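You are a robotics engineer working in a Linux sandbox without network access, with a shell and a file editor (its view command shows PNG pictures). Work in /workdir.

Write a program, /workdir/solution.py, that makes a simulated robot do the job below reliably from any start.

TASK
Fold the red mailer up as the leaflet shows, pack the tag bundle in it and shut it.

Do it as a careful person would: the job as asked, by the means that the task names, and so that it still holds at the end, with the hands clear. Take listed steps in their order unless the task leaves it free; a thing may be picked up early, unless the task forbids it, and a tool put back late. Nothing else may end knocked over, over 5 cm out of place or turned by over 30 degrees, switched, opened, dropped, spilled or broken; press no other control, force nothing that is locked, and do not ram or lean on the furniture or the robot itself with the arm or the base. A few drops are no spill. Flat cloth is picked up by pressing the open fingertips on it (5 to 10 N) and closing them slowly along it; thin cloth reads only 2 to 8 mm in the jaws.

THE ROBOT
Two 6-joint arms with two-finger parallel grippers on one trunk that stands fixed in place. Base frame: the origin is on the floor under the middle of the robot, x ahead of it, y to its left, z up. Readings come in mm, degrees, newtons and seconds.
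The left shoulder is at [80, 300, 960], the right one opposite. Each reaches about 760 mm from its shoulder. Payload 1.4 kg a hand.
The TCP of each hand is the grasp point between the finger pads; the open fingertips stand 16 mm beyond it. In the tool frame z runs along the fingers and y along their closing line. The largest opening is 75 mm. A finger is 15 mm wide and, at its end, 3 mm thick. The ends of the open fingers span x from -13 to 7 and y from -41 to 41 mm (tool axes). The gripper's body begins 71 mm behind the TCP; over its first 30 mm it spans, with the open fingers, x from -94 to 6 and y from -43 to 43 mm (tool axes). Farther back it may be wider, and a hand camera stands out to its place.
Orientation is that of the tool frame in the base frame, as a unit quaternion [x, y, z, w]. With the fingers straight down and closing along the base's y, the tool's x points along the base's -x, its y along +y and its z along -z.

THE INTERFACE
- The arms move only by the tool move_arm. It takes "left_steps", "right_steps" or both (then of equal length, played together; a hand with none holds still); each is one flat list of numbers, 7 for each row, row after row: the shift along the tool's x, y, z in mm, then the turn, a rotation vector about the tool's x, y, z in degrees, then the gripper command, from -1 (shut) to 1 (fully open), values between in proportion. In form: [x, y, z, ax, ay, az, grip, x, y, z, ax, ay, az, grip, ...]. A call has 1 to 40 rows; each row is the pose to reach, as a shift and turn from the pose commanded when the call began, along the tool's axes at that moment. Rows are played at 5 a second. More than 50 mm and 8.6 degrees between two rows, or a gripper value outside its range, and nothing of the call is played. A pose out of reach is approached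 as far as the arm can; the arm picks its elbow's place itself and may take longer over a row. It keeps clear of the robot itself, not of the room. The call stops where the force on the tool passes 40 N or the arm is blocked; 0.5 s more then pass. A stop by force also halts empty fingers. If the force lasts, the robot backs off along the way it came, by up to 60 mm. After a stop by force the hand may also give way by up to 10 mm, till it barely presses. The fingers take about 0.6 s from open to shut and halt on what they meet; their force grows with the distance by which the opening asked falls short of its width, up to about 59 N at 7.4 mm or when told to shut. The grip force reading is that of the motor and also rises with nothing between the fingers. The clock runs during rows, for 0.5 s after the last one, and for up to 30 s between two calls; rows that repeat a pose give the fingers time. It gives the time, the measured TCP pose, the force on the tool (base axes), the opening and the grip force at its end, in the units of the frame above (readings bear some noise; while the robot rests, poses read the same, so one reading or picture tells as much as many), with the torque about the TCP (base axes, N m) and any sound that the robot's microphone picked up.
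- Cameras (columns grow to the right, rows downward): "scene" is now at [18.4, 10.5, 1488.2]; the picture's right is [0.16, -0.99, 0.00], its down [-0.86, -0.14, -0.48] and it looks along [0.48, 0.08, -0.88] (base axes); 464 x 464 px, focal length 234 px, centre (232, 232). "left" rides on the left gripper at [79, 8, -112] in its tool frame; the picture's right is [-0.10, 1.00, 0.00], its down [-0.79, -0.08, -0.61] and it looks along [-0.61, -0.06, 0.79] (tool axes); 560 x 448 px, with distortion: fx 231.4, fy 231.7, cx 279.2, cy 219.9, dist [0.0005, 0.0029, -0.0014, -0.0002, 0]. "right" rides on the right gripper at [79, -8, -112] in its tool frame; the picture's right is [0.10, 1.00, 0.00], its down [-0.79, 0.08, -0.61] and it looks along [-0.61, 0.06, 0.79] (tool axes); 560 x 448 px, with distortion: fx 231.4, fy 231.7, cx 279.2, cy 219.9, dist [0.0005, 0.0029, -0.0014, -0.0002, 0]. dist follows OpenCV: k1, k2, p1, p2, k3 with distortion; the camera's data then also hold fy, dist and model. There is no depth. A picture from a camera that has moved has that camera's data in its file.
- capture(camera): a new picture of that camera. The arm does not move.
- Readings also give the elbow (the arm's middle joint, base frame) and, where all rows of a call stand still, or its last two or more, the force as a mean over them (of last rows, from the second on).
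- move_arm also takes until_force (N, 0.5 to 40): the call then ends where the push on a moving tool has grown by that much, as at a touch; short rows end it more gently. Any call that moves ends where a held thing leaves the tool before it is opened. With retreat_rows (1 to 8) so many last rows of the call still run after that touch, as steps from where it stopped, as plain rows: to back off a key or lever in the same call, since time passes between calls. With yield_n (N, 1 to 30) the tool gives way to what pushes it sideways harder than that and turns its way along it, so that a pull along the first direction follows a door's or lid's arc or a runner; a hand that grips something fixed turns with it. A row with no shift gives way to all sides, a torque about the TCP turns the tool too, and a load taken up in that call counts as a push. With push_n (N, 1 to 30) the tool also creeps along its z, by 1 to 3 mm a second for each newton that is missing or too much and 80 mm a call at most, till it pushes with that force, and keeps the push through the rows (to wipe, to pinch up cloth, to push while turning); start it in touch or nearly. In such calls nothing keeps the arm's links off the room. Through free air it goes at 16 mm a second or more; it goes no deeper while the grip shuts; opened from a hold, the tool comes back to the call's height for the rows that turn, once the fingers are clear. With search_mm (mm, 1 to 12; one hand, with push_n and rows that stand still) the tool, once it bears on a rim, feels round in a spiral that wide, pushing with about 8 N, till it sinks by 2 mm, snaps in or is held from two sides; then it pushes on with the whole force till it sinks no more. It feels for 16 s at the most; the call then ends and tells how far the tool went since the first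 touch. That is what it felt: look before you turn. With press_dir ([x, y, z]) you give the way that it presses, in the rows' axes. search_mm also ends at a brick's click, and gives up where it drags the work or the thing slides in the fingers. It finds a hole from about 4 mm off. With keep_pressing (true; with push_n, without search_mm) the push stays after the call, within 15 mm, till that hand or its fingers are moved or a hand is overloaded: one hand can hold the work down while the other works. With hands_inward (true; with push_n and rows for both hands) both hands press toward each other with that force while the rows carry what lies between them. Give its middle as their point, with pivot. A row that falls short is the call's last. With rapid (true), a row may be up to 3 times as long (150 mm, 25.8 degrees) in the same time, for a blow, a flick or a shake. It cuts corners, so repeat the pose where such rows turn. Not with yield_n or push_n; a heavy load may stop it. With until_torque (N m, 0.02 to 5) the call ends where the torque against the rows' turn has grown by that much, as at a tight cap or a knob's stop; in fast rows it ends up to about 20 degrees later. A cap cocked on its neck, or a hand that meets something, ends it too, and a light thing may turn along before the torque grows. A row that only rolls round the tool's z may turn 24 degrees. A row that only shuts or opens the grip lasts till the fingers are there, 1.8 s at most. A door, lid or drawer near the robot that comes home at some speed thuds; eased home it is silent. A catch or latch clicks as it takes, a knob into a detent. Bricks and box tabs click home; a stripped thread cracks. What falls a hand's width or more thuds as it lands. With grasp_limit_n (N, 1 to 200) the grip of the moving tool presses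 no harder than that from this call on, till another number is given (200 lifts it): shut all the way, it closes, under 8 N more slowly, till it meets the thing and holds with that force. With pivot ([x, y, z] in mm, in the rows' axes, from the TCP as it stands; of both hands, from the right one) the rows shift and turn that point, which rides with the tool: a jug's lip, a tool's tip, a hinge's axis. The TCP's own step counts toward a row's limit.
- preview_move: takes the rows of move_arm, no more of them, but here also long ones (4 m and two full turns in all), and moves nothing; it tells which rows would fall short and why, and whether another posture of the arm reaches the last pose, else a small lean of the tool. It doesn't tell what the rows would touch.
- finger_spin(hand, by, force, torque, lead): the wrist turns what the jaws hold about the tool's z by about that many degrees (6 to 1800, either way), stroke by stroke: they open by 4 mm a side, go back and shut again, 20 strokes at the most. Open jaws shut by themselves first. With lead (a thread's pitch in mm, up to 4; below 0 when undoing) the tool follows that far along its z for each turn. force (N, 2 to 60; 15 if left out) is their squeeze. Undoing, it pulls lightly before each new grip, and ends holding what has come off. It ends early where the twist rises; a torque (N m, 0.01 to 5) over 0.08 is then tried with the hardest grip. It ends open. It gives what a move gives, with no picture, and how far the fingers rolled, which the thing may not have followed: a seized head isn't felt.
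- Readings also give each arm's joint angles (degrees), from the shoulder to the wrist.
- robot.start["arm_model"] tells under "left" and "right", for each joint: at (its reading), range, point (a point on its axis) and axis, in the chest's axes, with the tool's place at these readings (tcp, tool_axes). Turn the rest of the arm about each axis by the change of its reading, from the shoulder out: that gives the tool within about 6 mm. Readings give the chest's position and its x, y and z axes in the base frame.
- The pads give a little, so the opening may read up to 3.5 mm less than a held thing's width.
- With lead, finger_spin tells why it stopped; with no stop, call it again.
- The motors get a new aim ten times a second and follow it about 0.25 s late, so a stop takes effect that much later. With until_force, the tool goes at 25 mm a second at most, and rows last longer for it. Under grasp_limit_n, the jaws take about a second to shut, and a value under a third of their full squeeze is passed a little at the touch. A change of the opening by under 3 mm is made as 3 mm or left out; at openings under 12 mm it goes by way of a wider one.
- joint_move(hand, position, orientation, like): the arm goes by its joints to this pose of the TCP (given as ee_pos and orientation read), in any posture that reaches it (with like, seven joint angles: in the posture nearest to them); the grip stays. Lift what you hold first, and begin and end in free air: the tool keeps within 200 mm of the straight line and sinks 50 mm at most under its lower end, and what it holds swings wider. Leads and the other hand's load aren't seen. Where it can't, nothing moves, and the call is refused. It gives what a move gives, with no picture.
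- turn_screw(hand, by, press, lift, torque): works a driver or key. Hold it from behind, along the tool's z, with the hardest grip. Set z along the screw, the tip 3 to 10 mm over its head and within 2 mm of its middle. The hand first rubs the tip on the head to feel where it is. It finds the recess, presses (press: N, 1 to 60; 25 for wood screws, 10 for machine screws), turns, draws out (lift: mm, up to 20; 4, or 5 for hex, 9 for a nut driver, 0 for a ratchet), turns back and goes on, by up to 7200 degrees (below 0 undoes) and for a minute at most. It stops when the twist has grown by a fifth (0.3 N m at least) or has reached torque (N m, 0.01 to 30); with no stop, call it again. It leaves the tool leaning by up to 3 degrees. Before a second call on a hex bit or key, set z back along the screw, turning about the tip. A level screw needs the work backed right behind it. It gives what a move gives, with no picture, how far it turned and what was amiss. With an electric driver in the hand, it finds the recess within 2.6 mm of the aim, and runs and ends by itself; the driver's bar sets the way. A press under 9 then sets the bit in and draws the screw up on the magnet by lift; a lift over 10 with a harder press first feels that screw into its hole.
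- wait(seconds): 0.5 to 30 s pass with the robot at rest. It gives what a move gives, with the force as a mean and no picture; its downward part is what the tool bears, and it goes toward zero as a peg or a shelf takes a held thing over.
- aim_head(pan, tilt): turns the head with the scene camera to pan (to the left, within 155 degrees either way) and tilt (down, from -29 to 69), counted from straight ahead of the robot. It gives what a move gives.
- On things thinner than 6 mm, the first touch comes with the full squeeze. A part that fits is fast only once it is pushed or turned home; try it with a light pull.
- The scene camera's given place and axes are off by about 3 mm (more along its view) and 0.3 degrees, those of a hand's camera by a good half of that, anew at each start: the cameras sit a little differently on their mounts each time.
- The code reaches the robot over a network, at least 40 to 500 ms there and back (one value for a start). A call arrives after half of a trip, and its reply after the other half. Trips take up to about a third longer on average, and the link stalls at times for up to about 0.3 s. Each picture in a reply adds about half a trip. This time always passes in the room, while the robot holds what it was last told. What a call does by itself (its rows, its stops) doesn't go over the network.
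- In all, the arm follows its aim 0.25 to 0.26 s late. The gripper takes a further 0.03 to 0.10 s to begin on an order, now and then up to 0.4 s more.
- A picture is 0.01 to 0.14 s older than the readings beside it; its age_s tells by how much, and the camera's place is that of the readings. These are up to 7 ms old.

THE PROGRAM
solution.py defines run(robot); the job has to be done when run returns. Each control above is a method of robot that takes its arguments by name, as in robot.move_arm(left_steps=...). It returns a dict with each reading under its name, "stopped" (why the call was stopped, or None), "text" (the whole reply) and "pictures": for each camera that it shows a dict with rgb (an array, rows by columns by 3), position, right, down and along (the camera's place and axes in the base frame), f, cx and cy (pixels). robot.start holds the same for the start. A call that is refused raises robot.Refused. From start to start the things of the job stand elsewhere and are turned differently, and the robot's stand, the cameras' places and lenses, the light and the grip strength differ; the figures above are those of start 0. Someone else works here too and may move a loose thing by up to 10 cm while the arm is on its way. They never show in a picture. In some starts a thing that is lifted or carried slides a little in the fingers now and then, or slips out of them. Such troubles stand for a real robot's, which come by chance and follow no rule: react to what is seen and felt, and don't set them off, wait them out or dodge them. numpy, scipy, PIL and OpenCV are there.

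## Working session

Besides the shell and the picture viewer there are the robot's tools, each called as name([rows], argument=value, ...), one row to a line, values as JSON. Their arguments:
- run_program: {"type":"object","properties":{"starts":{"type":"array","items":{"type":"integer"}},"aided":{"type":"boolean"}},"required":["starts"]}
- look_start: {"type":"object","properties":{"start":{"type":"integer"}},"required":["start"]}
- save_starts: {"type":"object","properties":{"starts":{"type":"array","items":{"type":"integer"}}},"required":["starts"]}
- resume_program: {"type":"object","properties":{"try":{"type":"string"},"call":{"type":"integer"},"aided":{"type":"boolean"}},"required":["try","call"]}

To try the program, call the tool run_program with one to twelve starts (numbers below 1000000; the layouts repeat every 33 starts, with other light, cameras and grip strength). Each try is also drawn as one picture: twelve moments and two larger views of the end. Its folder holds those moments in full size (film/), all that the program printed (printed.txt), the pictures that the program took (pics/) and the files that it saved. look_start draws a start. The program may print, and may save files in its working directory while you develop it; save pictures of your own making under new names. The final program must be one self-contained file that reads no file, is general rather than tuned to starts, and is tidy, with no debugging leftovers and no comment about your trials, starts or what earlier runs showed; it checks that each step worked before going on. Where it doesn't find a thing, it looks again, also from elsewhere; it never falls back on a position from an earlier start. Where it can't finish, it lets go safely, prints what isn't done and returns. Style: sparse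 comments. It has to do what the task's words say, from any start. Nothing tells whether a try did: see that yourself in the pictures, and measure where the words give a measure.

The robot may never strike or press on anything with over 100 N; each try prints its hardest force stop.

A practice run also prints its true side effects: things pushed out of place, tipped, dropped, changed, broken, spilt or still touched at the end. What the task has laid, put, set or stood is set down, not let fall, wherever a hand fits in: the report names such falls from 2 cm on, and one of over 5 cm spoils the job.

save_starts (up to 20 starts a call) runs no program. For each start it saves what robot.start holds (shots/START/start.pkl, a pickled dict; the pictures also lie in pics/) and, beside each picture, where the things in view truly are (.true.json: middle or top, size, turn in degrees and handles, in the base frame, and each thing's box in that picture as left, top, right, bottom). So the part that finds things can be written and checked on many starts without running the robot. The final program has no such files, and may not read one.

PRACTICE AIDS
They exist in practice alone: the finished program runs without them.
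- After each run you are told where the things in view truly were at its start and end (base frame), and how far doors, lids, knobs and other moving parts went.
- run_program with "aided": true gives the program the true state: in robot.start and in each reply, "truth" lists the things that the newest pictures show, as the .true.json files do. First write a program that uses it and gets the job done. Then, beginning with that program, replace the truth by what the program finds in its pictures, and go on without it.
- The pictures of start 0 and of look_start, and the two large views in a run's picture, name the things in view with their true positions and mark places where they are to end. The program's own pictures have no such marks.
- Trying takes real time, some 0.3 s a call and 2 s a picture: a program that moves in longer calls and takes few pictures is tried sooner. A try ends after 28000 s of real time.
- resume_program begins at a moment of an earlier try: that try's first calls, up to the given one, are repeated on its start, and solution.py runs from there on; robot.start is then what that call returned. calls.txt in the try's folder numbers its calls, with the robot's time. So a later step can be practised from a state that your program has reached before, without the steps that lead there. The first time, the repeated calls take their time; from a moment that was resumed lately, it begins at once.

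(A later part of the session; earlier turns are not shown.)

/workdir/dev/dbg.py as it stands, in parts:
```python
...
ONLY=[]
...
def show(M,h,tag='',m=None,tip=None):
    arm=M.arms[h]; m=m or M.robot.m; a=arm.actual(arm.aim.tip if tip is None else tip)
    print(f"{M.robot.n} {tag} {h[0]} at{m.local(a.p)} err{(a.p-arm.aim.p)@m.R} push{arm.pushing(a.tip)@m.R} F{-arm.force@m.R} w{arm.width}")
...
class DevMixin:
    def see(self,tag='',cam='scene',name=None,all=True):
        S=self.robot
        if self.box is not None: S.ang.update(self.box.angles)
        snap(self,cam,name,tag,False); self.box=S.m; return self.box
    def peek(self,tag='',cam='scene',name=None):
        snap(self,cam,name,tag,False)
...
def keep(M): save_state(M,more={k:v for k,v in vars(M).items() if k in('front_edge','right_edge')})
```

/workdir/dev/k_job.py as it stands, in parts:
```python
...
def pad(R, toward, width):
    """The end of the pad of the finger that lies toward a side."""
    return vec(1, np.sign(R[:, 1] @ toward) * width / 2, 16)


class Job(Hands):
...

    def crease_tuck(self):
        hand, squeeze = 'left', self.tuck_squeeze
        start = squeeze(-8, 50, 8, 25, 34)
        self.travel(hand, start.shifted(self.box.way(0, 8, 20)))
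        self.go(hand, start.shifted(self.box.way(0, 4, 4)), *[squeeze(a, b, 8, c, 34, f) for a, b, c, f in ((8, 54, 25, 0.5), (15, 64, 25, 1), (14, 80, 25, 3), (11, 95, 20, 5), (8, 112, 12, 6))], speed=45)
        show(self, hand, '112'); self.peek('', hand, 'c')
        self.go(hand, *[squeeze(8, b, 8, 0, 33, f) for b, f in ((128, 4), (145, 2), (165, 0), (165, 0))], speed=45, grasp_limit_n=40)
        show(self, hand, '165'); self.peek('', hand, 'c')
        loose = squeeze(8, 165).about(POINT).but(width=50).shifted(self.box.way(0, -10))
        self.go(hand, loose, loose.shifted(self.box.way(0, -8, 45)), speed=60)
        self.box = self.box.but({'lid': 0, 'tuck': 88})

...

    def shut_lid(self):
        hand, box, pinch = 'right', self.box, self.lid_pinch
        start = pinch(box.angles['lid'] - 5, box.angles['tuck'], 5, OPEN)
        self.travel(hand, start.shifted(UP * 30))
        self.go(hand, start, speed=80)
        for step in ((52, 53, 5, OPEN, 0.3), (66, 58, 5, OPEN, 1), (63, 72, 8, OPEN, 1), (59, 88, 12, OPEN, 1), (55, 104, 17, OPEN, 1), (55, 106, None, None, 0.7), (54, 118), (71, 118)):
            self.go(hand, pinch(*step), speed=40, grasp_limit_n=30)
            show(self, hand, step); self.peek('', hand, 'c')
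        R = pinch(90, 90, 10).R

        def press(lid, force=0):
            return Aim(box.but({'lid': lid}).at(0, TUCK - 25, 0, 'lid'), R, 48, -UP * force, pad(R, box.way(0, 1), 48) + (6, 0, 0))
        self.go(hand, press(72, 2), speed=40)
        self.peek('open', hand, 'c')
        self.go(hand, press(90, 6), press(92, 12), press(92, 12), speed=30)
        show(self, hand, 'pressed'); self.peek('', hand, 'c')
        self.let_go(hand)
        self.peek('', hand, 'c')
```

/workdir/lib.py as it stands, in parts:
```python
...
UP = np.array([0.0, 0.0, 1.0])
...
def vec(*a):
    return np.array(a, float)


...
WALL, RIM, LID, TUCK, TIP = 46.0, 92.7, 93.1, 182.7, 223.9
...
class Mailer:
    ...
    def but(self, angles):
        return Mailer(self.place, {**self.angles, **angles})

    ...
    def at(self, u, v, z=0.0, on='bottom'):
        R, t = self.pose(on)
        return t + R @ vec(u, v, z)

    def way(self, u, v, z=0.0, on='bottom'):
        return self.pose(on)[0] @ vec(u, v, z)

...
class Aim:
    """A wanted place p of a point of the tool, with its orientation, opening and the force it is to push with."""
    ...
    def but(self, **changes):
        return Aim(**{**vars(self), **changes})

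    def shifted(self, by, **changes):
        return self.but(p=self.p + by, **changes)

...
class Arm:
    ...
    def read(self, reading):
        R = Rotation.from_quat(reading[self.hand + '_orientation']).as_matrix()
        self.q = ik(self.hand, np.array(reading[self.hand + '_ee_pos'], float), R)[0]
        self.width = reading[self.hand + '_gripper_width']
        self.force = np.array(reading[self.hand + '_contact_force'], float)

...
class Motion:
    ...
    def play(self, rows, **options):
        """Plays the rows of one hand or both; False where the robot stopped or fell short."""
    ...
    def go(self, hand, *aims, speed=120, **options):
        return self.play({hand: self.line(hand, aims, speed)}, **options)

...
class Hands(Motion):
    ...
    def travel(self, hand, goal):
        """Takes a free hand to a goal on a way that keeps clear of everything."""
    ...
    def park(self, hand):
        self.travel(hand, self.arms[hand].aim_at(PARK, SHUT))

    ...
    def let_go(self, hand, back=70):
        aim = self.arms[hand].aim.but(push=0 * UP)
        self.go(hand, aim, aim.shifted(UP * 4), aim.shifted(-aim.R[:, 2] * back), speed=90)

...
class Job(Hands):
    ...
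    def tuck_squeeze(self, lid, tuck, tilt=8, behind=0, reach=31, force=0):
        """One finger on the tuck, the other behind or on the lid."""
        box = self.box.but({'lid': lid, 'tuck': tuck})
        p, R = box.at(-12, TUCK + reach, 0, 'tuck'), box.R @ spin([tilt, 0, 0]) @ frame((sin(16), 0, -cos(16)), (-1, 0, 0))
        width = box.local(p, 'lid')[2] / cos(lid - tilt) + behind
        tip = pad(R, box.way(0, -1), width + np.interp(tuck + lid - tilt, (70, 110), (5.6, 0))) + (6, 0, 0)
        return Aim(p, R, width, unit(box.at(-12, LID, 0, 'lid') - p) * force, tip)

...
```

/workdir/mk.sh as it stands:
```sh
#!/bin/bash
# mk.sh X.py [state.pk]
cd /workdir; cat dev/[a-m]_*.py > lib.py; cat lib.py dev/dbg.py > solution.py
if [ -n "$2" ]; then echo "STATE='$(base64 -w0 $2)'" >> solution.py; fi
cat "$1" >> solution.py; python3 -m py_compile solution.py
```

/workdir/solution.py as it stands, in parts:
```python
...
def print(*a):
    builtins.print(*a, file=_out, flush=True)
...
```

```bash
cd /workdir && python3 - <<'E'
s=open('dev/k_job.py').read()
i=s.index('    def crease_tuck(self'); 
new='''    def shut_lid(self):
        hand, box, squeeze = 'left', self.box, self.tuck_squeeze
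        start = squeeze(-8, 50, 8, 25, 33)
        self.travel(hand, start.shifted(box.way(0, 8, 20)))
        self.go(hand, start.shifted(box.way(0, 4, 4)), *[squeeze(a, b, 8, c, 33, f) for a, b, c, f in ((8, 54, 25, 0.5), (15, 64, 25, 1), (14, 80, 25, 2), (11, 95, 20, 3), (8, 112, 12, 4))], speed=45)
        show(self, hand, '112'); self.peek('', hand, 'c')
        self.go(hand, *[squeeze(8, b, 8, 0, 31, f) for b, f in ((128, 3), (145, 2), (160, 0), (160, 0))], speed=45, grasp_limit_n=40)
        show(self, hand, '160'); self.peek('', hand, 'c')
        self.let_go('right')
        self.park('right')
        self.go(hand, squeeze(18, 145, 4), squeeze(30, 124, 2), speed=45)
        show(self, hand, '124'); self.peek('', hand, 'c')
        self.play({hand: [squeeze(a, 124, a - 28) for a in np.linspace(33, 72, 13)]})
        show(self, hand, 'swung'); self.peek('', hand, 'c')

        def press(lid, tilt, width, force=0):
            R = squeeze(lid, 90, tilt).R
            return Aim(box.but({'lid': lid}).at(-12, TUCK - 30, 0, 'lid'), R, width, -UP * force, pad(R, box.way(0, 1), width) + (6, 0, 0))
        self.go(hand, press(73, 25, 40, 1), press(76, 5, 52, 2), speed=45)
        show(self, hand, 'open'); self.peek('', hand, 'c')
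        self.go(hand, press(89, 0, 56, 5), press(90, 0, 56, 12), press(90, 0, 56, 12), speed=30)
        show(self, hand, 'pressed'); self.peek('', hand, 'c')
        self.let_go(hand)
        self.peek('', hand, 'c')
'''
open('dev/old/lid_backstop.py','w').write(s[i:])
s=s[:i]+new
open('dev/k_job.py','w').write(s)
E
cat > dev/x1.py <<'E'
def main(M,S):
    ONLY[:]='lid tuck Lw Rw back front'.split()
    M.see()
    M.shut_lid(); M.see(); keep(M); M.park('left'); M.robot.wait(seconds=5); M.see()
E
./mk.sh dev/x1.py runs/066_start11/state13.pk
```

```text
(no output)
```

resume_program(try="066_start11", call=294, aided=true)

```text
start 11: the program ran to its end; ended at 598 s after 22 calls; force stops 0; side effects: none; picture: runs/068_start11/film.png
truly, at the start (base frame, mm): red mailer middle [410.0, -9.0, 741.0], turned -77.0 degrees; tag bundle middle [531.0, -178.0, 751.0], turned 91.0 degrees; red mailer inside top [414.0, -8.0, 742.0], turned -77.0 degrees; red mailer left front ear middle [323.0, 72.0, 741.0], turned to -0.0 degrees (shut 90.0, open 0.0); red mailer left wall top middle [382.0, 118.0, 741.0], turned to -0.0 degrees (shut 90.0, open 0.0); red mailer left outer wall middle [388.0, 93.0, 741.0], turned to -0.0 degrees (shut 90.0, open 0.0); red mailer left inner wall middle [376.0, 143.0, 741.0], turned to 0.0 degrees (shut 90.0, open 0.0); red mailer front wall middle [343.0, -24.0, 741.0], turned to 0.0 degrees (shut 90.0, open 0.0); red mailer left back ear middle [455.0, 101.0, 741.0], turned to 0.0 degrees (shut 90.0, open 0.0); red mailer back wall middle [478.0, 6.0, 741.0], turned to -0.0 degrees (shut 90.0, open 0.0); red mailer left lid wing middle [527.0, 109.0, 741.0], turned to 0.0 degrees (shut 90.0, open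 0.0); red mailer right front ear middle [365.0, -119.0, 741.0], turned to -0.0 degrees (shut 90.0, open 0.0); red mailer lid middle [545.0, 21.0, 741.0], turned to -0.0 degrees (shut 90.0, open 0.0); red mailer right outer wall middle [433.0, -111.0, 741.0], turned to -0.0 degrees (shut 90.0, open 0.0); red mailer right back ear middle [498.0, -90.0, 741.0], turned to 0.0 degrees (shut 90.0, open 0.0); red mailer right wall top middle [439.0, -136.0, 741.0], turned to -0.0 degrees (shut 90.0, open 0.0)
truly, at the end (base frame, mm): red mailer middle [409.0, 105.0, 741.0], turned -86.0 degrees; tag bundle middle [408.0, 102.0, 753.0], turned -86.0 degrees; red mailer left lid wing middle [402.0, 178.0, 804.0], turned to 87.8 degrees (shut 90.0, open 0.0); red mailer left wall top middle [403.0, 183.0, 788.0], turned to 92.9 degrees (shut 90.0, open 0.0); red mailer left outer wall middle [403.0, 186.0, 765.0], turned to 89.4 degrees (shut 90.0, open 0.0); red mailer left inner wall middle [403.0, 181.0, 765.0], turned to 86.2 degrees (shut 90.0, open 0.0); red mailer tuck flap middle [373.0, 102.0, 828.0], turned to 94.8 degrees (shut 90.0, open 0.0); red mailer lid middle [419.0, 106.0, 816.0], turned to 49.4 degrees (shut 90.0, open 0.0)
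truly, parts that move: red mailer left front ear turns from 90 (shut) to 0 (open) degrees: -0 at the start, -0 to 89.4 on the way, 89.4 at the end; red mailer left wall top turns from 90 (shut) to 0 (open) degrees: -0 at the start, -0 to 92.9 on the way, 92.9 at the end; red mailer left outer wall turns from 90 (shut) to 0 (open) degrees: -0 at the start, -0 to 89.4 on the way, 89.4 at the end; red mailer left inner wall turns from 90 (shut) to 0 (open) degrees: 0 at the start, 0 to 86.2 on the way, 86.2 at the end; red mailer front wall turns from 90 (shut) to 0 (open) degrees: 0 at the start, 0 to 89.5 on the way, 89.3 at the end; red mailer left back ear turns from 90 (shut) to 0 (open) degrees: 0 at the start, 0 to 89.4 on the way, 89.4 at the end; red mailer back wall turns from 90 (shut) to 0 (open) degrees: -0 at the start, -0 to 91.6 on the way, 91.2 at the end; red mailer left lid wing turns from 90 (shut) to 0 (open) degrees: 0 at the start, 0 to 88.7 on the way, 87.8 at the end
```

```bash
cd /workdir && ./o | cut -c1-170; python3 sheet.py last '0*c' -c 4 -s 0.7
```

```text
runs/068_start11
      [415.  104.6 -87.1]  front=90 back=90 lid=-7 tuck=49 Lw=88 Rw=90
3 112 l at[-13.7   4.9 121.8] err[-1.6  0.2  0.8] push[ 1.2  1.8 -5.9] F[ 0.6  2.2 -3.5] w45.4
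      [415.3 104.6 -87.2]  front=90 back=90 lid=10 tuck=110 Lw=88 Rw=90
5 160 l at[-13.   25.8 108.6] err[-0.9 -0.8  2.1] push[ 0.6  1.  -4.2] F[ 0.3  0.3 -2.6] w11.2
      [415.1 104.6 -87.2]  front=90 back=90 lid=9 tuck=161 Lw=88 Rw=90
9 124 l at[-11.6  -8.   98.3] err[0.4 4.9 0.1] push[ 0.  -1.5  0.3] F[-0.6 -5.3 -1.3] w30.2
      [415.1 104.6 -87.1]  front=90 back=91 lid=24 tuck=131 Lw=88 Rw=90
11 swung l at[-12.2 -28.6  48.3] err[-0.   1.8  2.5] push[ 1.4  4.1 -5.3] F[ 1.1  0.7 -4.8] w30.2
      [414.2 104.4 -87. ]  front=90 back=92 lid=66 tuck=131 Lw=88 Rw=90
13 open l at[-11.8  -2.6  65.6] err[0.6 4.7 2.3] push[ 0.5 -0.4 -4.3] F[ 1.5  2.7 -0.7] w53.3
      [411.1 104.1 -86.2]  front=90 back=92 lid=70 tuck=103 Lw=88 Rw=90
15 pressed l at[-12.4  -5.7  46.5] err[-0.3  1.8 -2.4] push[-0.1 -1.9 -5.2] F[-0.  -0.6 -6.3] w56.2
      [409.3 104.5 -85.9]  front=89 back=92 lid=91 tuck=96 Lw=89 Rw=90
      [408.8 104.8 -85.8]  front=89 back=91 lid=49 tuck=95 Lw=88 Rw=90
      [408.8 104.7 -85.8]  front=89 back=91 lid=49 tuck=95 Lw=88 Rw=90
STATE 19
      [409.  104.8 -85.7]  lid=49 tuck=95 Lw=88
```

View /workdir/v/a.png

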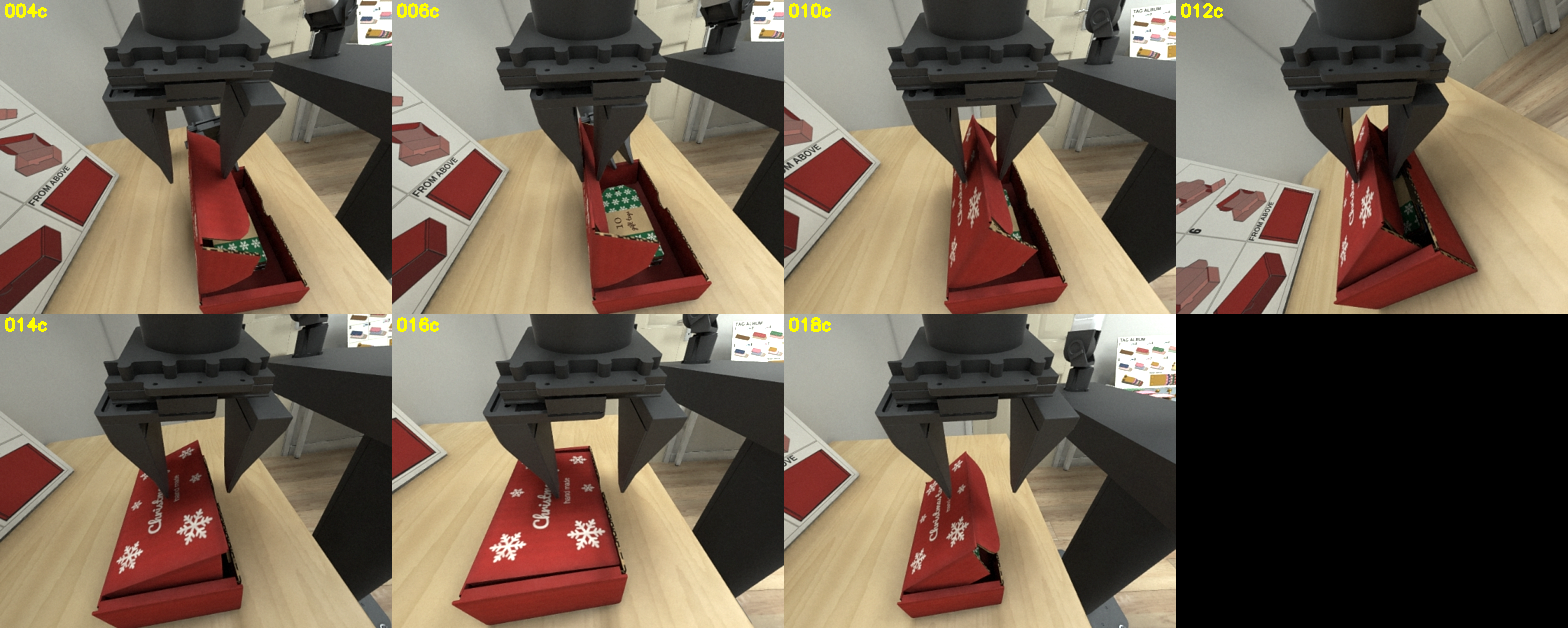

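```bash
cd /workdir
grep -n "" runs/068_start11/calls.txt | tail -26 | cut -c1-120
cat > dev/x1.py <<'E'
def main(M,S):
    ONLY[:]='lid tuck Lw Rw back front'.split()
    box=M.see(); hand='left'
    def press(lid, force=0, r=12):
        R = M.tuck_squeeze(lid, 90, 0).R
        return Aim(box.but({'lid': lid}).at(-12, TUCK - r, 0, 'lid'), R, 0, -UP * force, vec(7,0,16))
    M.go(hand,press(45).shifted(UP*20),press(45),press(60,1),press(90,4),press(93,10),speed=40); show(M,hand); M.peek()
    M.go(hand,press(94,25),press(94,25),speed=20); show(M,hand); M.peek('',hand,'c')
    M.go(hand,press(92,2),press(70),press(45),press(45).shifted(UP*20),speed=40); M.peek()
    M.go(hand,press(45),press(60,1),press(90,4),press(94,15),speed=40); show(M,hand); M.peek()
    S.wait(seconds=30); S.wait(seconds=30)
    M.go(hand,press(92,2),press(70),press(45),press(45).shifted(UP*20),speed=40); M.peek()
    S.wait(seconds=20); M.peek()
E
./mk.sh dev/x1.py runs/068_start11/state19.pk
```

```text
291:291 559.4 s capture
292:292 562.0 s move_arm
293:293 563.2 s move_arm
294:294 563.3 s capture
295:295 563.5 s capture
296:296 565.6 s move_arm
297:297 568.6 s move_arm
298:298 568.7 s capture
299:299 570.1 s move_arm
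300:300 570.2 s capture
301:301 572.5 s move_arm
302:302 576.0 s move_arm
303:303 577.4 s move_arm
304:304 577.5 s capture
305:305 580.9 s move_arm
306:306 581.0 s capture
307:307 584.2 s move_arm
308:308 584.2 s capture
309:309 586.1 s move_arm
310:310 586.2 s capture
311:311 588.1 s move_arm
312:312 588.2 s capture
313:313 588.3 s capture
314:314 592.6 s move_arm
315:315 598.2 s wait
316:316 598.4 s capture
```

resume_program(try="068_start11", call=313, aided=true)

```text
start 11: the program ran to its end; ended at 688 s after 15 calls; force stops 0; side effects: none; picture: runs/069_start11/film.png
truly, at the start (base frame, mm): red mailer middle [410.0, -9.0, 741.0], turned -77.0 degrees; tag bundle middle [531.0, -178.0, 751.0], turned 91.0 degrees; red mailer inside top [414.0, -8.0, 742.0], turned -77.0 degrees; red mailer left front ear middle [323.0, 72.0, 741.0], turned to -0.0 degrees (shut 90.0, open 0.0); red mailer left wall top middle [382.0, 118.0, 741.0], turned to -0.0 degrees (shut 90.0, open 0.0); red mailer left outer wall middle [388.0, 93.0, 741.0], turned to -0.0 degrees (shut 90.0, open 0.0); red mailer left inner wall middle [376.0, 143.0, 741.0], turned to 0.0 degrees (shut 90.0, open 0.0); red mailer front wall middle [343.0, -24.0, 741.0], turned to 0.0 degrees (shut 90.0, open 0.0); red mailer left back ear middle [455.0, 101.0, 741.0], turned to 0.0 degrees (shut 90.0, open 0.0); red mailer back wall middle [478.0, 6.0, 741.0], turned to -0.0 degrees (shut 90.0, open 0.0); red mailer left lid wing middle [527.0, 109.0, 741.0], turned to 0.0 degrees (shut 90.0, open 0.0); red mailer right front ear middle [365.0, -119.0, 741.0], turned to -0.0 degrees (shut 90.0, open 0.0); red mailer lid middle [545.0, 21.0, 741.0], turned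 to -0.0 degrees (shut 90.0, open 0.0); red mailer right outer wall middle [433.0, -111.0, 741.0], turned to -0.0 degrees (shut 90.0, open 0.0); red mailer right back ear middle [498.0, -90.0, 741.0], turned to 0.0 degrees (shut 90.0, open 0.0); red mailer right wall top middle [439.0, -136.0, 741.0], turned to -0.0 degrees (shut 90.0, open 0.0)
truly, at the end (base frame, mm): red mailer middle [409.0, 104.0, 741.0], turned -86.0 degrees; red mailer tuck flap middle [362.0, 101.0, 837.0], turned to 48.3 degrees (shut 90.0, open 0.0); red mailer lid middle [418.0, 105.0, 814.0], turned to 52.7 degrees (shut 90.0, open 0.0); red mailer left lid wing middle [401.0, 177.0, 802.0], turned to 87.8 degrees (shut 90.0, open 0.0); red mailer left wall top middle [403.0, 183.0, 788.0], turned to 92.9 degrees (shut 90.0, open 0.0); red mailer front wall middle [364.0, 101.0, 764.0], turned to 90.8 degrees (shut 90.0, open 0.0); red mailer back wall middle [455.0, 108.0, 765.0], turned to 91.2 degrees (shut 90.0, open 0.0); red mailer right wall top middle [415.0, 26.0, 788.0], turned to 93.9 degrees (shut 90.0, open 0.0); red mailer left inner wall middle [404.0, 180.0, 765.0], turned to 86.2 degrees (shut 90.0, open 0.0); red mailer left outer wall middle [403.0, 185.0, 765.0], turned to 89.4 degrees (shut 90.0, open 0.0); red mailer right inner wall middle [415.0, 29.0, 765.0], turned to 85.2 degrees (shut 90.0, open 0.0); mailer leaflet middle [731.0, 136.0, 882.0], turned -93.0 degrees
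truly, parts that move: red mailer left front ear turns from 90 (shut) to 0 (open) degrees: -0 at the start, -0 to 89.4 on the way, 89.4 at the end; red mailer left wall top turns from 90 (shut) to 0 (open) degrees: -0 at the start, -0 to 92.9 on the way, 92.9 at the end; red mailer left outer wall turns from 90 (shut) to 0 (open) degrees: -0 at the start, -0 to 89.4 on the way, 89.4 at the end; red mailer left inner wall turns from 90 (shut) to 0 (open) degrees: 0 at the start, 0 to 86.2 on the way, 86.2 at the end; red mailer front wall turns from 90 (shut) to 0 (open) degrees: 0 at the start, 0 to 91.7 on the way, 90.8 at the end; red mailer left back ear turns from 90 (shut) to 0 (open) degrees: 0 at the start, 0 to 89.4 on the way, 89.4 at the end; red mailer back wall turns from 90 (shut) to 0 (open) degrees: -0 at the start, -0 to 91.7 on the way, 91.2 at the end; red mailer left lid wing turns from 90 (shut) to 0 (open) degrees: 0 at the start, 0 to 88.7 on the way, 87.8 at the end
```

```bash
cd /workdir && ./o | cut -c1-170
```

```text
runs/069_start11
      [408.8 104.7 -85.8]  front=89 back=91 lid=49 tuck=95 Lw=88 Rw=90
2  l at[-13.2 -31.6  49.4] err[-1.3  0.9  6.4] push[  2.7   1.7 -25.4] F[  2.3   3.2 -25.8] w0.4
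      [408.8 104.8 -85.8]  front=92 back=92 lid=87 tuck=43 Lw=88 Rw=90
4  l at[-15.  -34.7  44.2] err[-3.1 -2.3  2.5] push[  2.3   1.  -33.2] F[  1.5   1.7 -29.7] w0.4
      [408.8 104.8 -85.8]  front=92 back=92 lid=88 tuck=30 Lw=88 Rw=90
      [408.8 104.7 -85.8]  front=91 back=91 lid=52 tuck=60 Lw=88 Rw=90
8  l at[-14.7 -33.3  47.4] err[-2.8 -0.9  5.7] push[  2.6   1.7 -30.6] F[  2.7   1.5 -25.9] w0.4
      [408.8 104.8 -85.8]  front=92 back=92 lid=88 tuck=34 Lw=88 Rw=90
      [409.1 104.3 -85.7]  front=91 back=91 lid=53 tuck=48 Lw=88 Rw=90
      [409.1 104.3 -85.7]  front=91 back=91 lid=53 tuck=48 Lw=88 Rw=90
```

```bash
cd /workdir
python3 - <<'E'
s=open('dev/k_job.py').read()
i=s.index('        start = squeeze(-8, 50, 8, 25, 33)'); j=s.index('        def press(lid, tilt')
new='''        start = squeeze(-8, 50, 8, 25, 31)
        self.travel(hand, start.shifted(box.way(0, 8, 20)))
        self.go(hand, start.shifted(box.way(0, 4, 4)), *[squeeze(*x) for x in ((8, 54, 4, 25, 30, 0.5), (16, 64, -2, 20, 29, 1), (20, 80, -8, 15, 28, 2), (22, 95, -8, 6, 28, 3), (22, 106, -8, 0, 28, 3), (24, 112, -8, 0, 28))], speed=45, grasp_limit_n=40)
        show(self, hand, '112'); self.peek('', hand, 'c')
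        self.let_go('right')
        self.play({hand: [squeeze(a, 112, a - 32, 0, 28) for a in np.linspace(28, 75, 14)]})
        show(self, hand, 'swung'); self.peek('', hand, 'c')

'''
s=s[:i]+new+s[j:]
s=s.replace('''        self.go(hand, press(73, 25, 40, 1), press(76, 5, 52, 2), speed=45)''','''        self.go(hand, press(75, 25, 42, 2), press(78, 5, 52, 3), speed=45)''')
s=s.replace('''press(89, 0, 56, 5), press(90, 0, 56, 12), press(90, 0, 56, 12), speed=30)
        show(self, hand, 'pressed'); self.peek('', hand, 'c')
''','''press(89, 0, 56, 5), press(93, 0, 56, 10), press(93, 0, 56, 10), speed=30)
        show(self, hand, 'pressed'); self.peek('', hand, 'c')
        self.park('right')
        self.robot.wait(seconds=8)
''').replace("at(-12, TUCK - 30, 0, 'lid')","at(-12, TUCK - 26, 0, 'lid')")
open('dev/k_job.py','w').write(s)
E
cat > dev/x1.py <<'E'
def main(M,S):
    ONLY[:]='lid tuck Lw Rw back front'.split()
    M.see()
    M.shut_lid(); M.see(); keep(M); M.park('left'); M.robot.wait(seconds=25); M.see()
E
./mk.sh dev/x1.py runs/066_start11/state13.pk
```

```text
(no output)
```

resume_program(try="066_start11", call=294, aided=true)

```text
start 11: the program ran to its end; ended at 626 s after 19 calls; force stops 0; side effects: none; picture: runs/070_start11/film.png
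truly, at the start (base frame, mm): red mailer middle [410.0, -9.0, 741.0], turned -77.0 degrees; tag bundle middle [531.0, -178.0, 751.0], turned 91.0 degrees; red mailer inside top [414.0, -8.0, 742.0], turned -77.0 degrees; red mailer left front ear middle [323.0, 72.0, 741.0], turned to -0.0 degrees (shut 90.0, open 0.0); red mailer left wall top middle [382.0, 118.0, 741.0], turned to -0.0 degrees (shut 90.0, open 0.0); red mailer left outer wall middle [388.0, 93.0, 741.0], turned to -0.0 degrees (shut 90.0, open 0.0); red mailer left inner wall middle [376.0, 143.0, 741.0], turned to 0.0 degrees (shut 90.0, open 0.0); red mailer front wall middle [343.0, -24.0, 741.0], turned to 0.0 degrees (shut 90.0, open 0.0); red mailer left back ear middle [455.0, 101.0, 741.0], turned to 0.0 degrees (shut 90.0, open 0.0); red mailer back wall middle [478.0, 6.0, 741.0], turned to -0.0 degrees (shut 90.0, open 0.0); red mailer left lid wing middle [527.0, 109.0, 741.0], turned to 0.0 degrees (shut 90.0, open 0.0); red mailer right front ear middle [365.0, -119.0, 741.0], turned to -0.0 degrees (shut 90.0, open 0.0); red mailer lid middle [545.0, 21.0, 741.0], turned to -0.0 degrees (shut 90.0, open 0.0); red mailer right outer wall middle [433.0, -111.0, 741.0], turned to -0.0 degrees (shut 90.0, open 0.0); red mailer right back ear middle [498.0, -90.0, 741.0], turned to 0.0 degrees (shut 90.0, open 0.0); red mailer right wall top middle [439.0, -136.0, 741.0], turned to -0.0 degrees (shut 90.0, open 0.0)
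truly, at the end (base frame, mm): red mailer inside top [407.0, 105.0, 742.0], turned -84.0 degrees; red mailer left wall top middle [395.0, 183.0, 788.0], turned to 92.9 degrees (shut 90.0, open 0.0); red mailer left outer wall middle [395.0, 186.0, 765.0], turned to 89.4 degrees (shut 90.0, open 0.0); red mailer left lid wing middle [395.0, 178.0, 769.0], turned to 88.7 degrees (shut 90.0, open 0.0); red mailer left inner wall middle [396.0, 181.0, 765.0], turned to 86.2 degrees (shut 90.0, open 0.0)
truly, parts that move: red mailer left front ear turns from 90 (shut) to 0 (open) degrees: -0 at the start, -0 to 89.4 on the way, 89.4 at the end; red mailer left wall top turns from 90 (shut) to 0 (open) degrees: -0 at the start, -0 to 92.9 on the way, 92.9 at the end; red mailer left outer wall turns from 90 (shut) to 0 (open) degrees: -0 at the start, -0 to 89.4 on the way, 89.4 at the end; red mailer left inner wall turns from 90 (shut) to 0 (open) degrees: 0 at the start, 0 to 86.2 on the way, 86.2 at the end; red mailer front wall turns from 90 (shut) to 0 (open) degrees: 0 at the start, 0 to 89.5 on the way, 89.2 at the end; red mailer left back ear turns from 90 (shut) to 0 (open) degrees: 0 at the start, 0 to 89.4 on the way, 89.4 at the end; red mailer back wall turns from 90 (shut) to 0 (open) degrees: -0 at the start, -0 to 91.6 on the way, 91.3 at the end; red mailer left lid wing turns from 90 (shut) to 0 (open) degrees: 0 at the start, 0 to 88.7 on the way, 88.7 at the end
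```

```bash
cd /workdir && ./o | cut -c1-170; python3 sheet.py last '0*c' -c 3 -s 0.8
```

```text
runs/070_start11
      [415.  104.6 -87.1]  front=90 back=90 lid=-7 tuck=49 Lw=88 Rw=90
3 112 l at[-10.7   0.5 112. ] err[ 1.3 10.6  1.6] push[ 0.7 -3.  -4.6] F[-1.3 -5.  -3.7] w31.7
      [415.  104.6 -87.1]  front=90 back=90 lid=13 tuck=122 Lw=88 Rw=90
6 swung l at[-12.1 -35.6  44.5] err[0.1 0.5 1. ] push[ 0.4  2.1 -2.3] F[ 0.4 -0.  -4.6] w32.0
      [413.6 105.  -86. ]  front=90 back=91 lid=72 tuck=119 Lw=88 Rw=88
8 open l at[-10.5  -1.3  63.2] err[1.  4.1 1.1] push[-0.  -1.  -2.4] F[ 1.1  2.6 -1.9] w52.9
      [405.  104.8 -85. ]  front=89 back=91 lid=72 tuck=101 Lw=88 Rw=88
10 pressed l at[-10.7  -3.2  46.5] err[0.7 1.9 0.9] push[  0.6  -0.1 -11.3] F[ -0.8   0.3 -10. ] w55.8
      [403.2 105.  -84.3]  front=89 back=92 lid=91 tuck=88 Lw=89 Rw=89
      [403.2 105.  -84.3]  front=89 back=91 lid=91 tuck=88 Lw=89 Rw=89
      [403.2 104.9 -84.3]  front=89 back=91 lid=91 tuck=88 Lw=89 Rw=89
STATE 16
      [403.2 104.9 -84.3]  Lw=89
```

View /workdir/v/a.png

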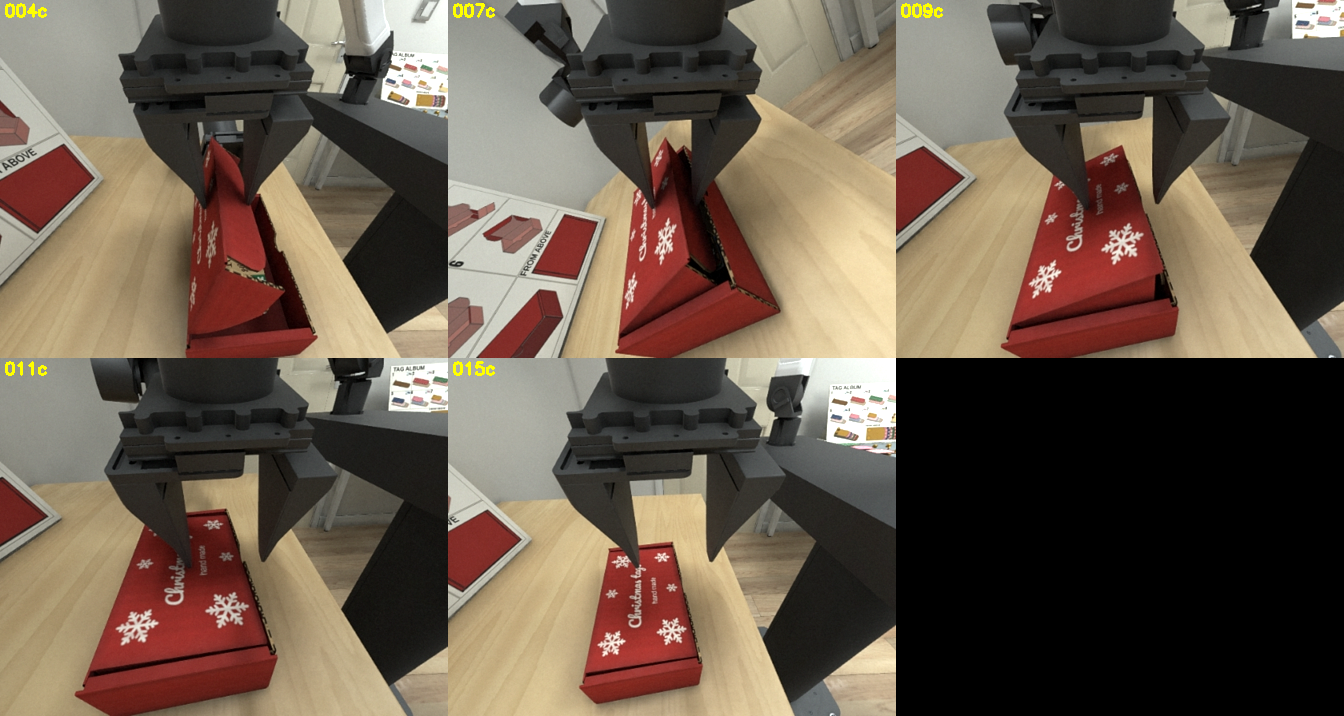

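View /workdir/runs/070_start11/film.png

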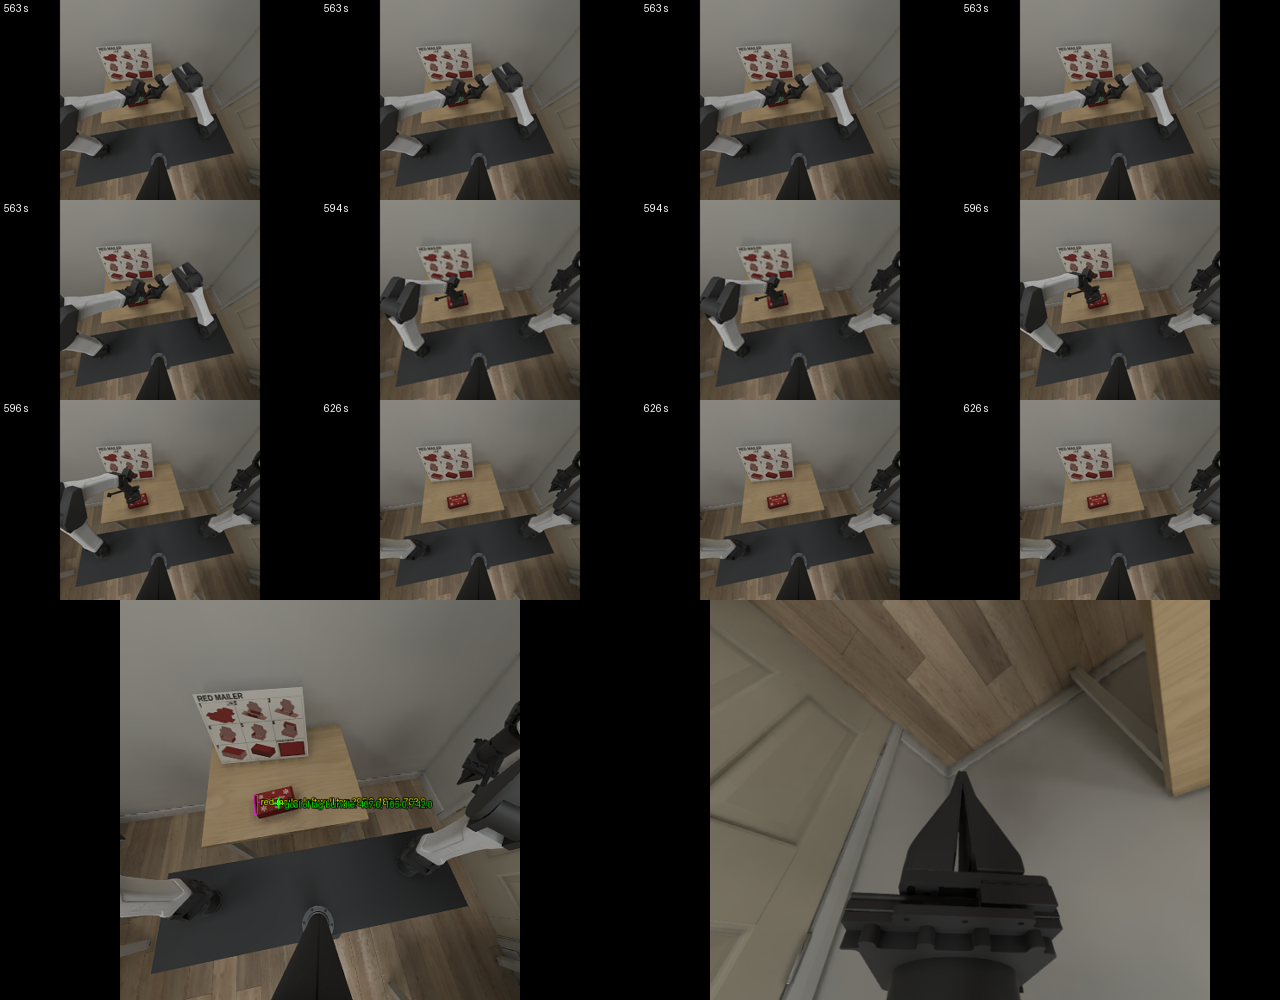

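```bash
cd /workdir
cp dev/k_job.py dev/old/k_job_070.py; cat dev/layouts.py; python3 - <<'E'
import pickle,numpy as np
np.set_printoptions(precision=0,suppress=True,linewidth=200)
L=pickle.load(open('/workdir/dev/layouts.pk','rb'))
print(type(L)); 
for k,v in (L.items() if isinstance(L,dict) else enumerate(L)): print(k,v)
E
sed -n '/^def main/,$p' runs/026_start11/solution.py | cut -c1-220
```

```text
import json,pickle,numpy as np
E=pickle.load(open('dev/edges.pk','rb')); L={}
for i in range(33):
    th={}
    for c in ['scene','left','right']:
        for t in json.load(open(f'shots/{i}/pics/000_{c}.true.json'))['things']: th[t['name']]=t
    m=th.get('red mailer'); b=th.get('tag bundle')
    L[i]=dict(xe=float(E[i][0]),yr=float(E[i][1]),m=m and (*m['centre'][:2],m['yaw']),b=b and (*b['centre'][:2],b['yaw']))
    print(i,L[i], b and b['size'], b and b['centre'][2])
pickle.dump(L,open('dev/layouts.pk','wb'))
print([k for k in th if 'mailer' not in k])
<class 'dict'>
0 {'xe': 224.0, 'yr': -170.0, 'm': (353.0, 194.0, -73.0), 'b': (480.0, -62.0, -123.0)}
1 {'xe': 374.0, 'yr': -162.0, 'm': (489.0, 232.0, -101.0), 'b': (594.0, -22.0, -15.0)}
2 {'xe': 316.0, 'yr': -122.0, 'm': (465.0, 103.0, 27.0), 'b': (714.0, -44.0, 168.0)}
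3 {'xe': 266.0, 'yr': -214.0, 'm': (401.0, 114.0, -94.0), 'b': (529.0, -128.0, 156.0)}
4 {'xe': 220.0, 'yr': -268.0, 'm': (420.0, 75.0, 64.0), 'b': (427.0, -107.0, -152.0)}
5 {'xe': 378.0, 'yr': -126.0, 'm': (536.0, 289.0, 25.0), 'b': (541.0, 38.0, 135.0)}
6 {'xe': 264.0, 'yr': -164.0, 'm': (513.0, 269.0, 49.0), 'b': (513.0, 0.0, -33.0)}
7 {'xe': 318.0, 'yr': -320.0, 'm': (412.0, -82.0, -98.0), 'b': (615.0, -256.0, 4.0)}
8 {'xe': 322.0, 'yr': -266.0, 'm': (459.0, 138.0, -127.0), 'b': (562.0, -96.0, 175.0)}
9 {'xe': 268.0, 'yr': -272.0, 'm': (395.0, 89.0, -124.0), 'b': (511.0, -142.0, -107.0)}
10 {'xe': 316.0, 'yr': -166.0, 'm': (424.0, 51.0, -104.0), 'b': (559.0, -182.0, 149.0)}
11 {'xe': 270.0, 'yr': -264.0, 'm': (410.0, -9.0, -77.0), 'b': (531.0, -178.0, 91.0)}
12 {'xe': 264.0, 'yr': -218.0, 'm': (384.0, 73.0, -112.0), 'b': (504.0, -100.0, 5.0)}
13 {'xe': 318.0, 'yr': -222.0, 'm': (482.0, 44.0, -93.0), 'b': (500.0, -129.0, -62.0)}
14 {'xe': 316.0, 'yr': -212.0, 'm': (459.0, 168.0, -108.0), 'b': (534.0, -122.0, 154.0)}
15 {'xe': 318.0, 'yr': -214.0, 'm': (483.0, 110.0, 21.0), 'b': (452.0, -50.0, -160.0)}
16 {'xe': 268.0, 'yr': -164.0, 'm': (486.0, 150.0, 4.0), 'b': (503.0, -116.0, 162.0)}
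17 {'xe': 312.0, 'yr': -108.0, 'm': (478.0, 256.0, 179.0), 'b': (576.0, -62.0, -14.0)}
18 {'xe': 374.0, 'yr': -218.0, 'm': (477.0, 133.0, -86.0), 'b': (647.0, -98.0, 128.0)}
19 {'xe': 320.0, 'yr': -118.0, 'm': (458.0, 193.0, -116.0), 'b': (717.0, -10.0, 155.0)}
20 {'xe': 416.0, 'yr': -210.0, 'm': (564.0, 176.0, 66.0), 'b': (598.0, -95.0, 145.0)}
21 {'xe': 320.0, 'yr': -212.0, 'm': (466.0, 245.0, -125.0), 'b': (604.0, -105.0, -56.0)}
22 {'xe': 368.0, 'yr': -112.0, 'm': (501.0, 202.0, -86.0), 'b': (656.0, 15.0, -73.0)}
23 {'xe': 366.0, 'yr': -166.0, 'm': (500.0, 230.0, -139.0), 'b': (678.0, -84.0, 133.0)}
24 {'xe': 222.0, 'yr': -268.0, 'm': (335.0, 23.0, -57.0), 'b': (492.0, -140.0, -151.0)}
25 {'xe': 262.0, 'yr': -162.0, 'm': (528.0, 80.0, 56.0), 'b': (631.0, -77.0, -162.0)}
26 {'xe': 322.0, 'yr': -98.0, 'm': (477.0, 16.0, 71.0), 'b': (614.0, -168.0, -17.0)}
27 {'xe': 214.0, 'yr': -218.0, 'm': (359.0, 238.0, -46.0), 'b': (430.0, -114.0, 21.0)}
28 {'xe': 322.0, 'yr': -116.0, 'm': (471.0, 118.0, -132.0), 'b': (630.0, -123.0, -115.0)}
29 {'xe': 276.0, 'yr': -172.0, 'm': (463.0, 235.0, 177.0), 'b': (509.0, -85.0, 156.0)}
30 {'xe': 414.0, 'yr': -218.0, 'm': (498.0, 155.0, -83.0), 'b': (572.0, -93.0, 93.0)}
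31 {'xe': 276.0, 'yr': -166.0, 'm': (425.0, 91.0, -78.0), 'b': (543.0, -61.0, 91.0)}
32 {'xe': 268.0, 'yr': -214.0, 'm': (454.0, 115.0, 7.0), 'b': (408.0, -133.0, -107.0)}
```

```bash
cd /workdir && tail -32 runs/026_start11/solution.py | cut -c1-240; cat runs/026_start11/out.txt | cut -c1-150 | head -40; cat dev/edges.py; python3 -c "
import json
for t in json.load(open('shots/0/pics/000_scene.true.json'))['things']:
    if 'leaflet' in t['name'] or 'bundle' in t['name'] or 'mailer' not in t['name']: print(t)"
```

```text
            sights.append((v.mount,*c)); arm.cal=calibrate(h,sights); arm.aim=arm.aim_at(arm.sent,0)
            print('  sight',h,c[0]-v.position,rotvec(c[1]@v.axes.T))
        print(h,[round(float(x),2) for x in arm.cal]); hop(M,h,arm.aim_at(PARK,0))
def restore(M):
    import base64
    st=pickle.loads(base64.b64decode(STATE)); S=M.robot
    for h,(cal,sent,aim) in st['arms'].items():
        a=M.arms[h]; a.cal=cal; a.sent=sent; a.aim=Aim(**aim)
    S.ang=st['ang']; S.m=Mailer(st['place'],S.ang); return st
def cs(a): return np.cos(np.radians(a))
def sn(a): return np.sin(np.radians(a))
def gaps(M,L,R):
    ql,ml=M.arms['left'].joints(L); qr,mr=M.arms['right'].joints(R)
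    return np.array([ml,mr,arms_gap(arm_balls('left',ql),arm_balls('right',qr)),min(hand_gap(L,hand_points(R)).min(),hand_gap(R,hand_points(L)).min()),*[min(body_gap(hand_points(a)),body_gap(arm_balls(h,q)[:7],BALLS[:7,4])) for h,a,q in (('
class DevMixin:
    def see(self,tag='',cam='scene',name=None,all=True):
        snap(self,cam,name,tag,all); self.box=self.robot.m; return self.box
    def peek(self,tag='',cam='scene',name=None):
        snap(self,cam,name,tag,True)
class Dev(DevMixin,Job if 'Job' in globals() else Hands): pass
STATE='gASVMgYAAAAAAAB9lCiMBGFybXOUfZQojARsZWZ0lIwWbnVtcHkuX2NvcmUubXVsdGlhcnJheZSMDF9yZWNvbnN0cnVjdJSTlIwFbnVtcHmUjAduZGFycmF5lJOUSwCFlEMBYpSHlFKUKEsBSxGFlGgHjAVkdHlwZZSTlIwCZjiUiYiHlFKUKEsDjAE8lE5OTkr/////Sv////9LAHSUYolDiDYlodnqq4E/4UivL
def run(robot):
    S=Spy(robot); M=Dev(S); restore(M); M.front_edge=270; M.see('start'); goal=vec(380,120,0)
    for it in range(5):
        a=M.box.place; d=goal-a; d[2]=wrap(d[2])
        if np.abs(d[:2]).max()<12 and abs(d[2])<5: break
        for part in (1,0.75,0.5,0.35,0.2):
            n=int(part*max(np.linalg.norm(d[:2])+abs(d[2])*2.4,30)/12)+2
            t0=time.time(); rows=M.shove_plan([a+d*t for t in np.linspace(0,part,n)]); print(part,rows and [M.box.local(r[0].p) for r in rows.values()],round(time.time()-t0,2))
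            if rows: break
        M.shove(rows); print('wanted',a+d*part); M.see()
    M.park('left'); M.park('right'); M.see(); save_state(M)
     start [410.  -9. -77.]  
1 [array([  0. , 138. ,   1.6]), array([104. ,   0. ,   1.6])] 0.01
wanted [380. 120.   0.]
      [379.  133.1 -16.9]  
1 [array([ -0. , 138. ,   1.6]), array([-104. ,   -0. ,    1.6])] 0.01
wanted [380. 120.  -0.]
      [373.9 118.5  -7.3]  
1 [array([  0. , 138. ,   1.6]), array([-104. ,    0. ,    1.6])] 0.01
wanted [380. 120.  -0.]
      [375.  117.6  -5.9]  
1 [array([  0. , 138. ,   1.6]), array([-104. ,   -0. ,    1.6])] 0.01
wanted [380. 120.   0.]
      [375.6 117.3  -5.6]  
1 [array([ -0. , 138. ,   1.6]), array([-104. ,    0. ,    1.6])] 0.01
wanted [380. 120.  -0.]
      [375.6 116.9  -5.4]  
      [375.7 116.9  -5.3]  
STATE 34
import sys; sys.path.insert(0,'/workdir')
from lib import *
import pickle,json
out={}
for i in range(33):
    st=pickle.load(open(f'shots/{i}/start.pkl','rb')); v=View(st['pictures']['scene'])
    xs=np.arange(190,950,2.);ys=np.arange(-400,650,2.)
    X,Y=np.meshgrid(xs,ys,indexing='ij'); px=np.nan_to_num(v.project(np.stack([X,Y,X*0+740],-1)),nan=-9).astype(np.float32)
    im=cv2.remap(v.rgb,px[...,0],px[...,1],cv2.INTER_LINEAR); L=np.log(im[...,:2].sum(2)+10); sat=(im[...,0]-im[...,2])/(im[...,0]+5)
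    g=np.clip(L[4:]-L[:-4],-.3,.3)[:, (ys>-100)&(ys<340)].mean(1); k=g[(xs[2:-2]<450)&(xs[2:-2]>205)].argmax(); xe=xs[2:-2][xs[2:-2]>205][k]
    sel=(xs>xe+20)&(xs<xe+500); g=(np.clip(L[:,4:]-L[:,:-4],-.3,.3)+np.clip(sat[:,4:]-sat[:,:-4],-.2,.2))[sel].mean(0); yr=ys[2:-2][g[ys[2:-2]<-60].argmax()]
    th={}
    for c in ['scene','left','right']:
        for t in json.load(open(f'shots/{i}/pics/000_{c}.true.json'))['things']: th[t['name']]=t
    m=th['red mailer']; b=th['tag bundle']
    out[i]=(xe,yr); print(i,'xe',xe,'yr',yr,'mailer',m['centre'][0]-xe,m['centre'][1]-yr,'lid',int(wrap(m['yaw']+90)),'bundle',b['centre'][0]-xe,b['centre'][1]-yr,b['centre'][:2])
pickle.dump(out,open('dev/edges.pk','wb')); print(sorted(x for x,y in out.values()))
{'name': 'tag bundle', 'centre': [480.0, -62.0, 751.0], 'size': [105.0, 55.0, 22.0], 'yaw': -123.0, 'tilt': 0, 'foot_top_z': [740.0, 762.0], 'box': [257, 208, 286, 234]}
```

```bash
cd /workdir && python3 - <<'E'
import cv2,numpy as np
ims=[]
for i in (2,7,10,12,13,17,19,20,25,26,28,30):
    im=cv2.imread(f'shots/{i}/pics/000_scene.png')[60:300,100:400].copy(); im=cv2.convertScaleAbs(cv2.resize(im,None,fx=1.3,fy=1.3,interpolation=cv2.INTER_CUBIC),alpha=1.3); cv2.putText(im,str(i),(4,18),0,0.6,(0,255,255),2); ims.append(im)
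cv2.imwrite('v/a.png',np.vstack([np.hstack(ims[i:i+4]) for i in range(0,12,4)]))
E
```

```text
(no output)
```

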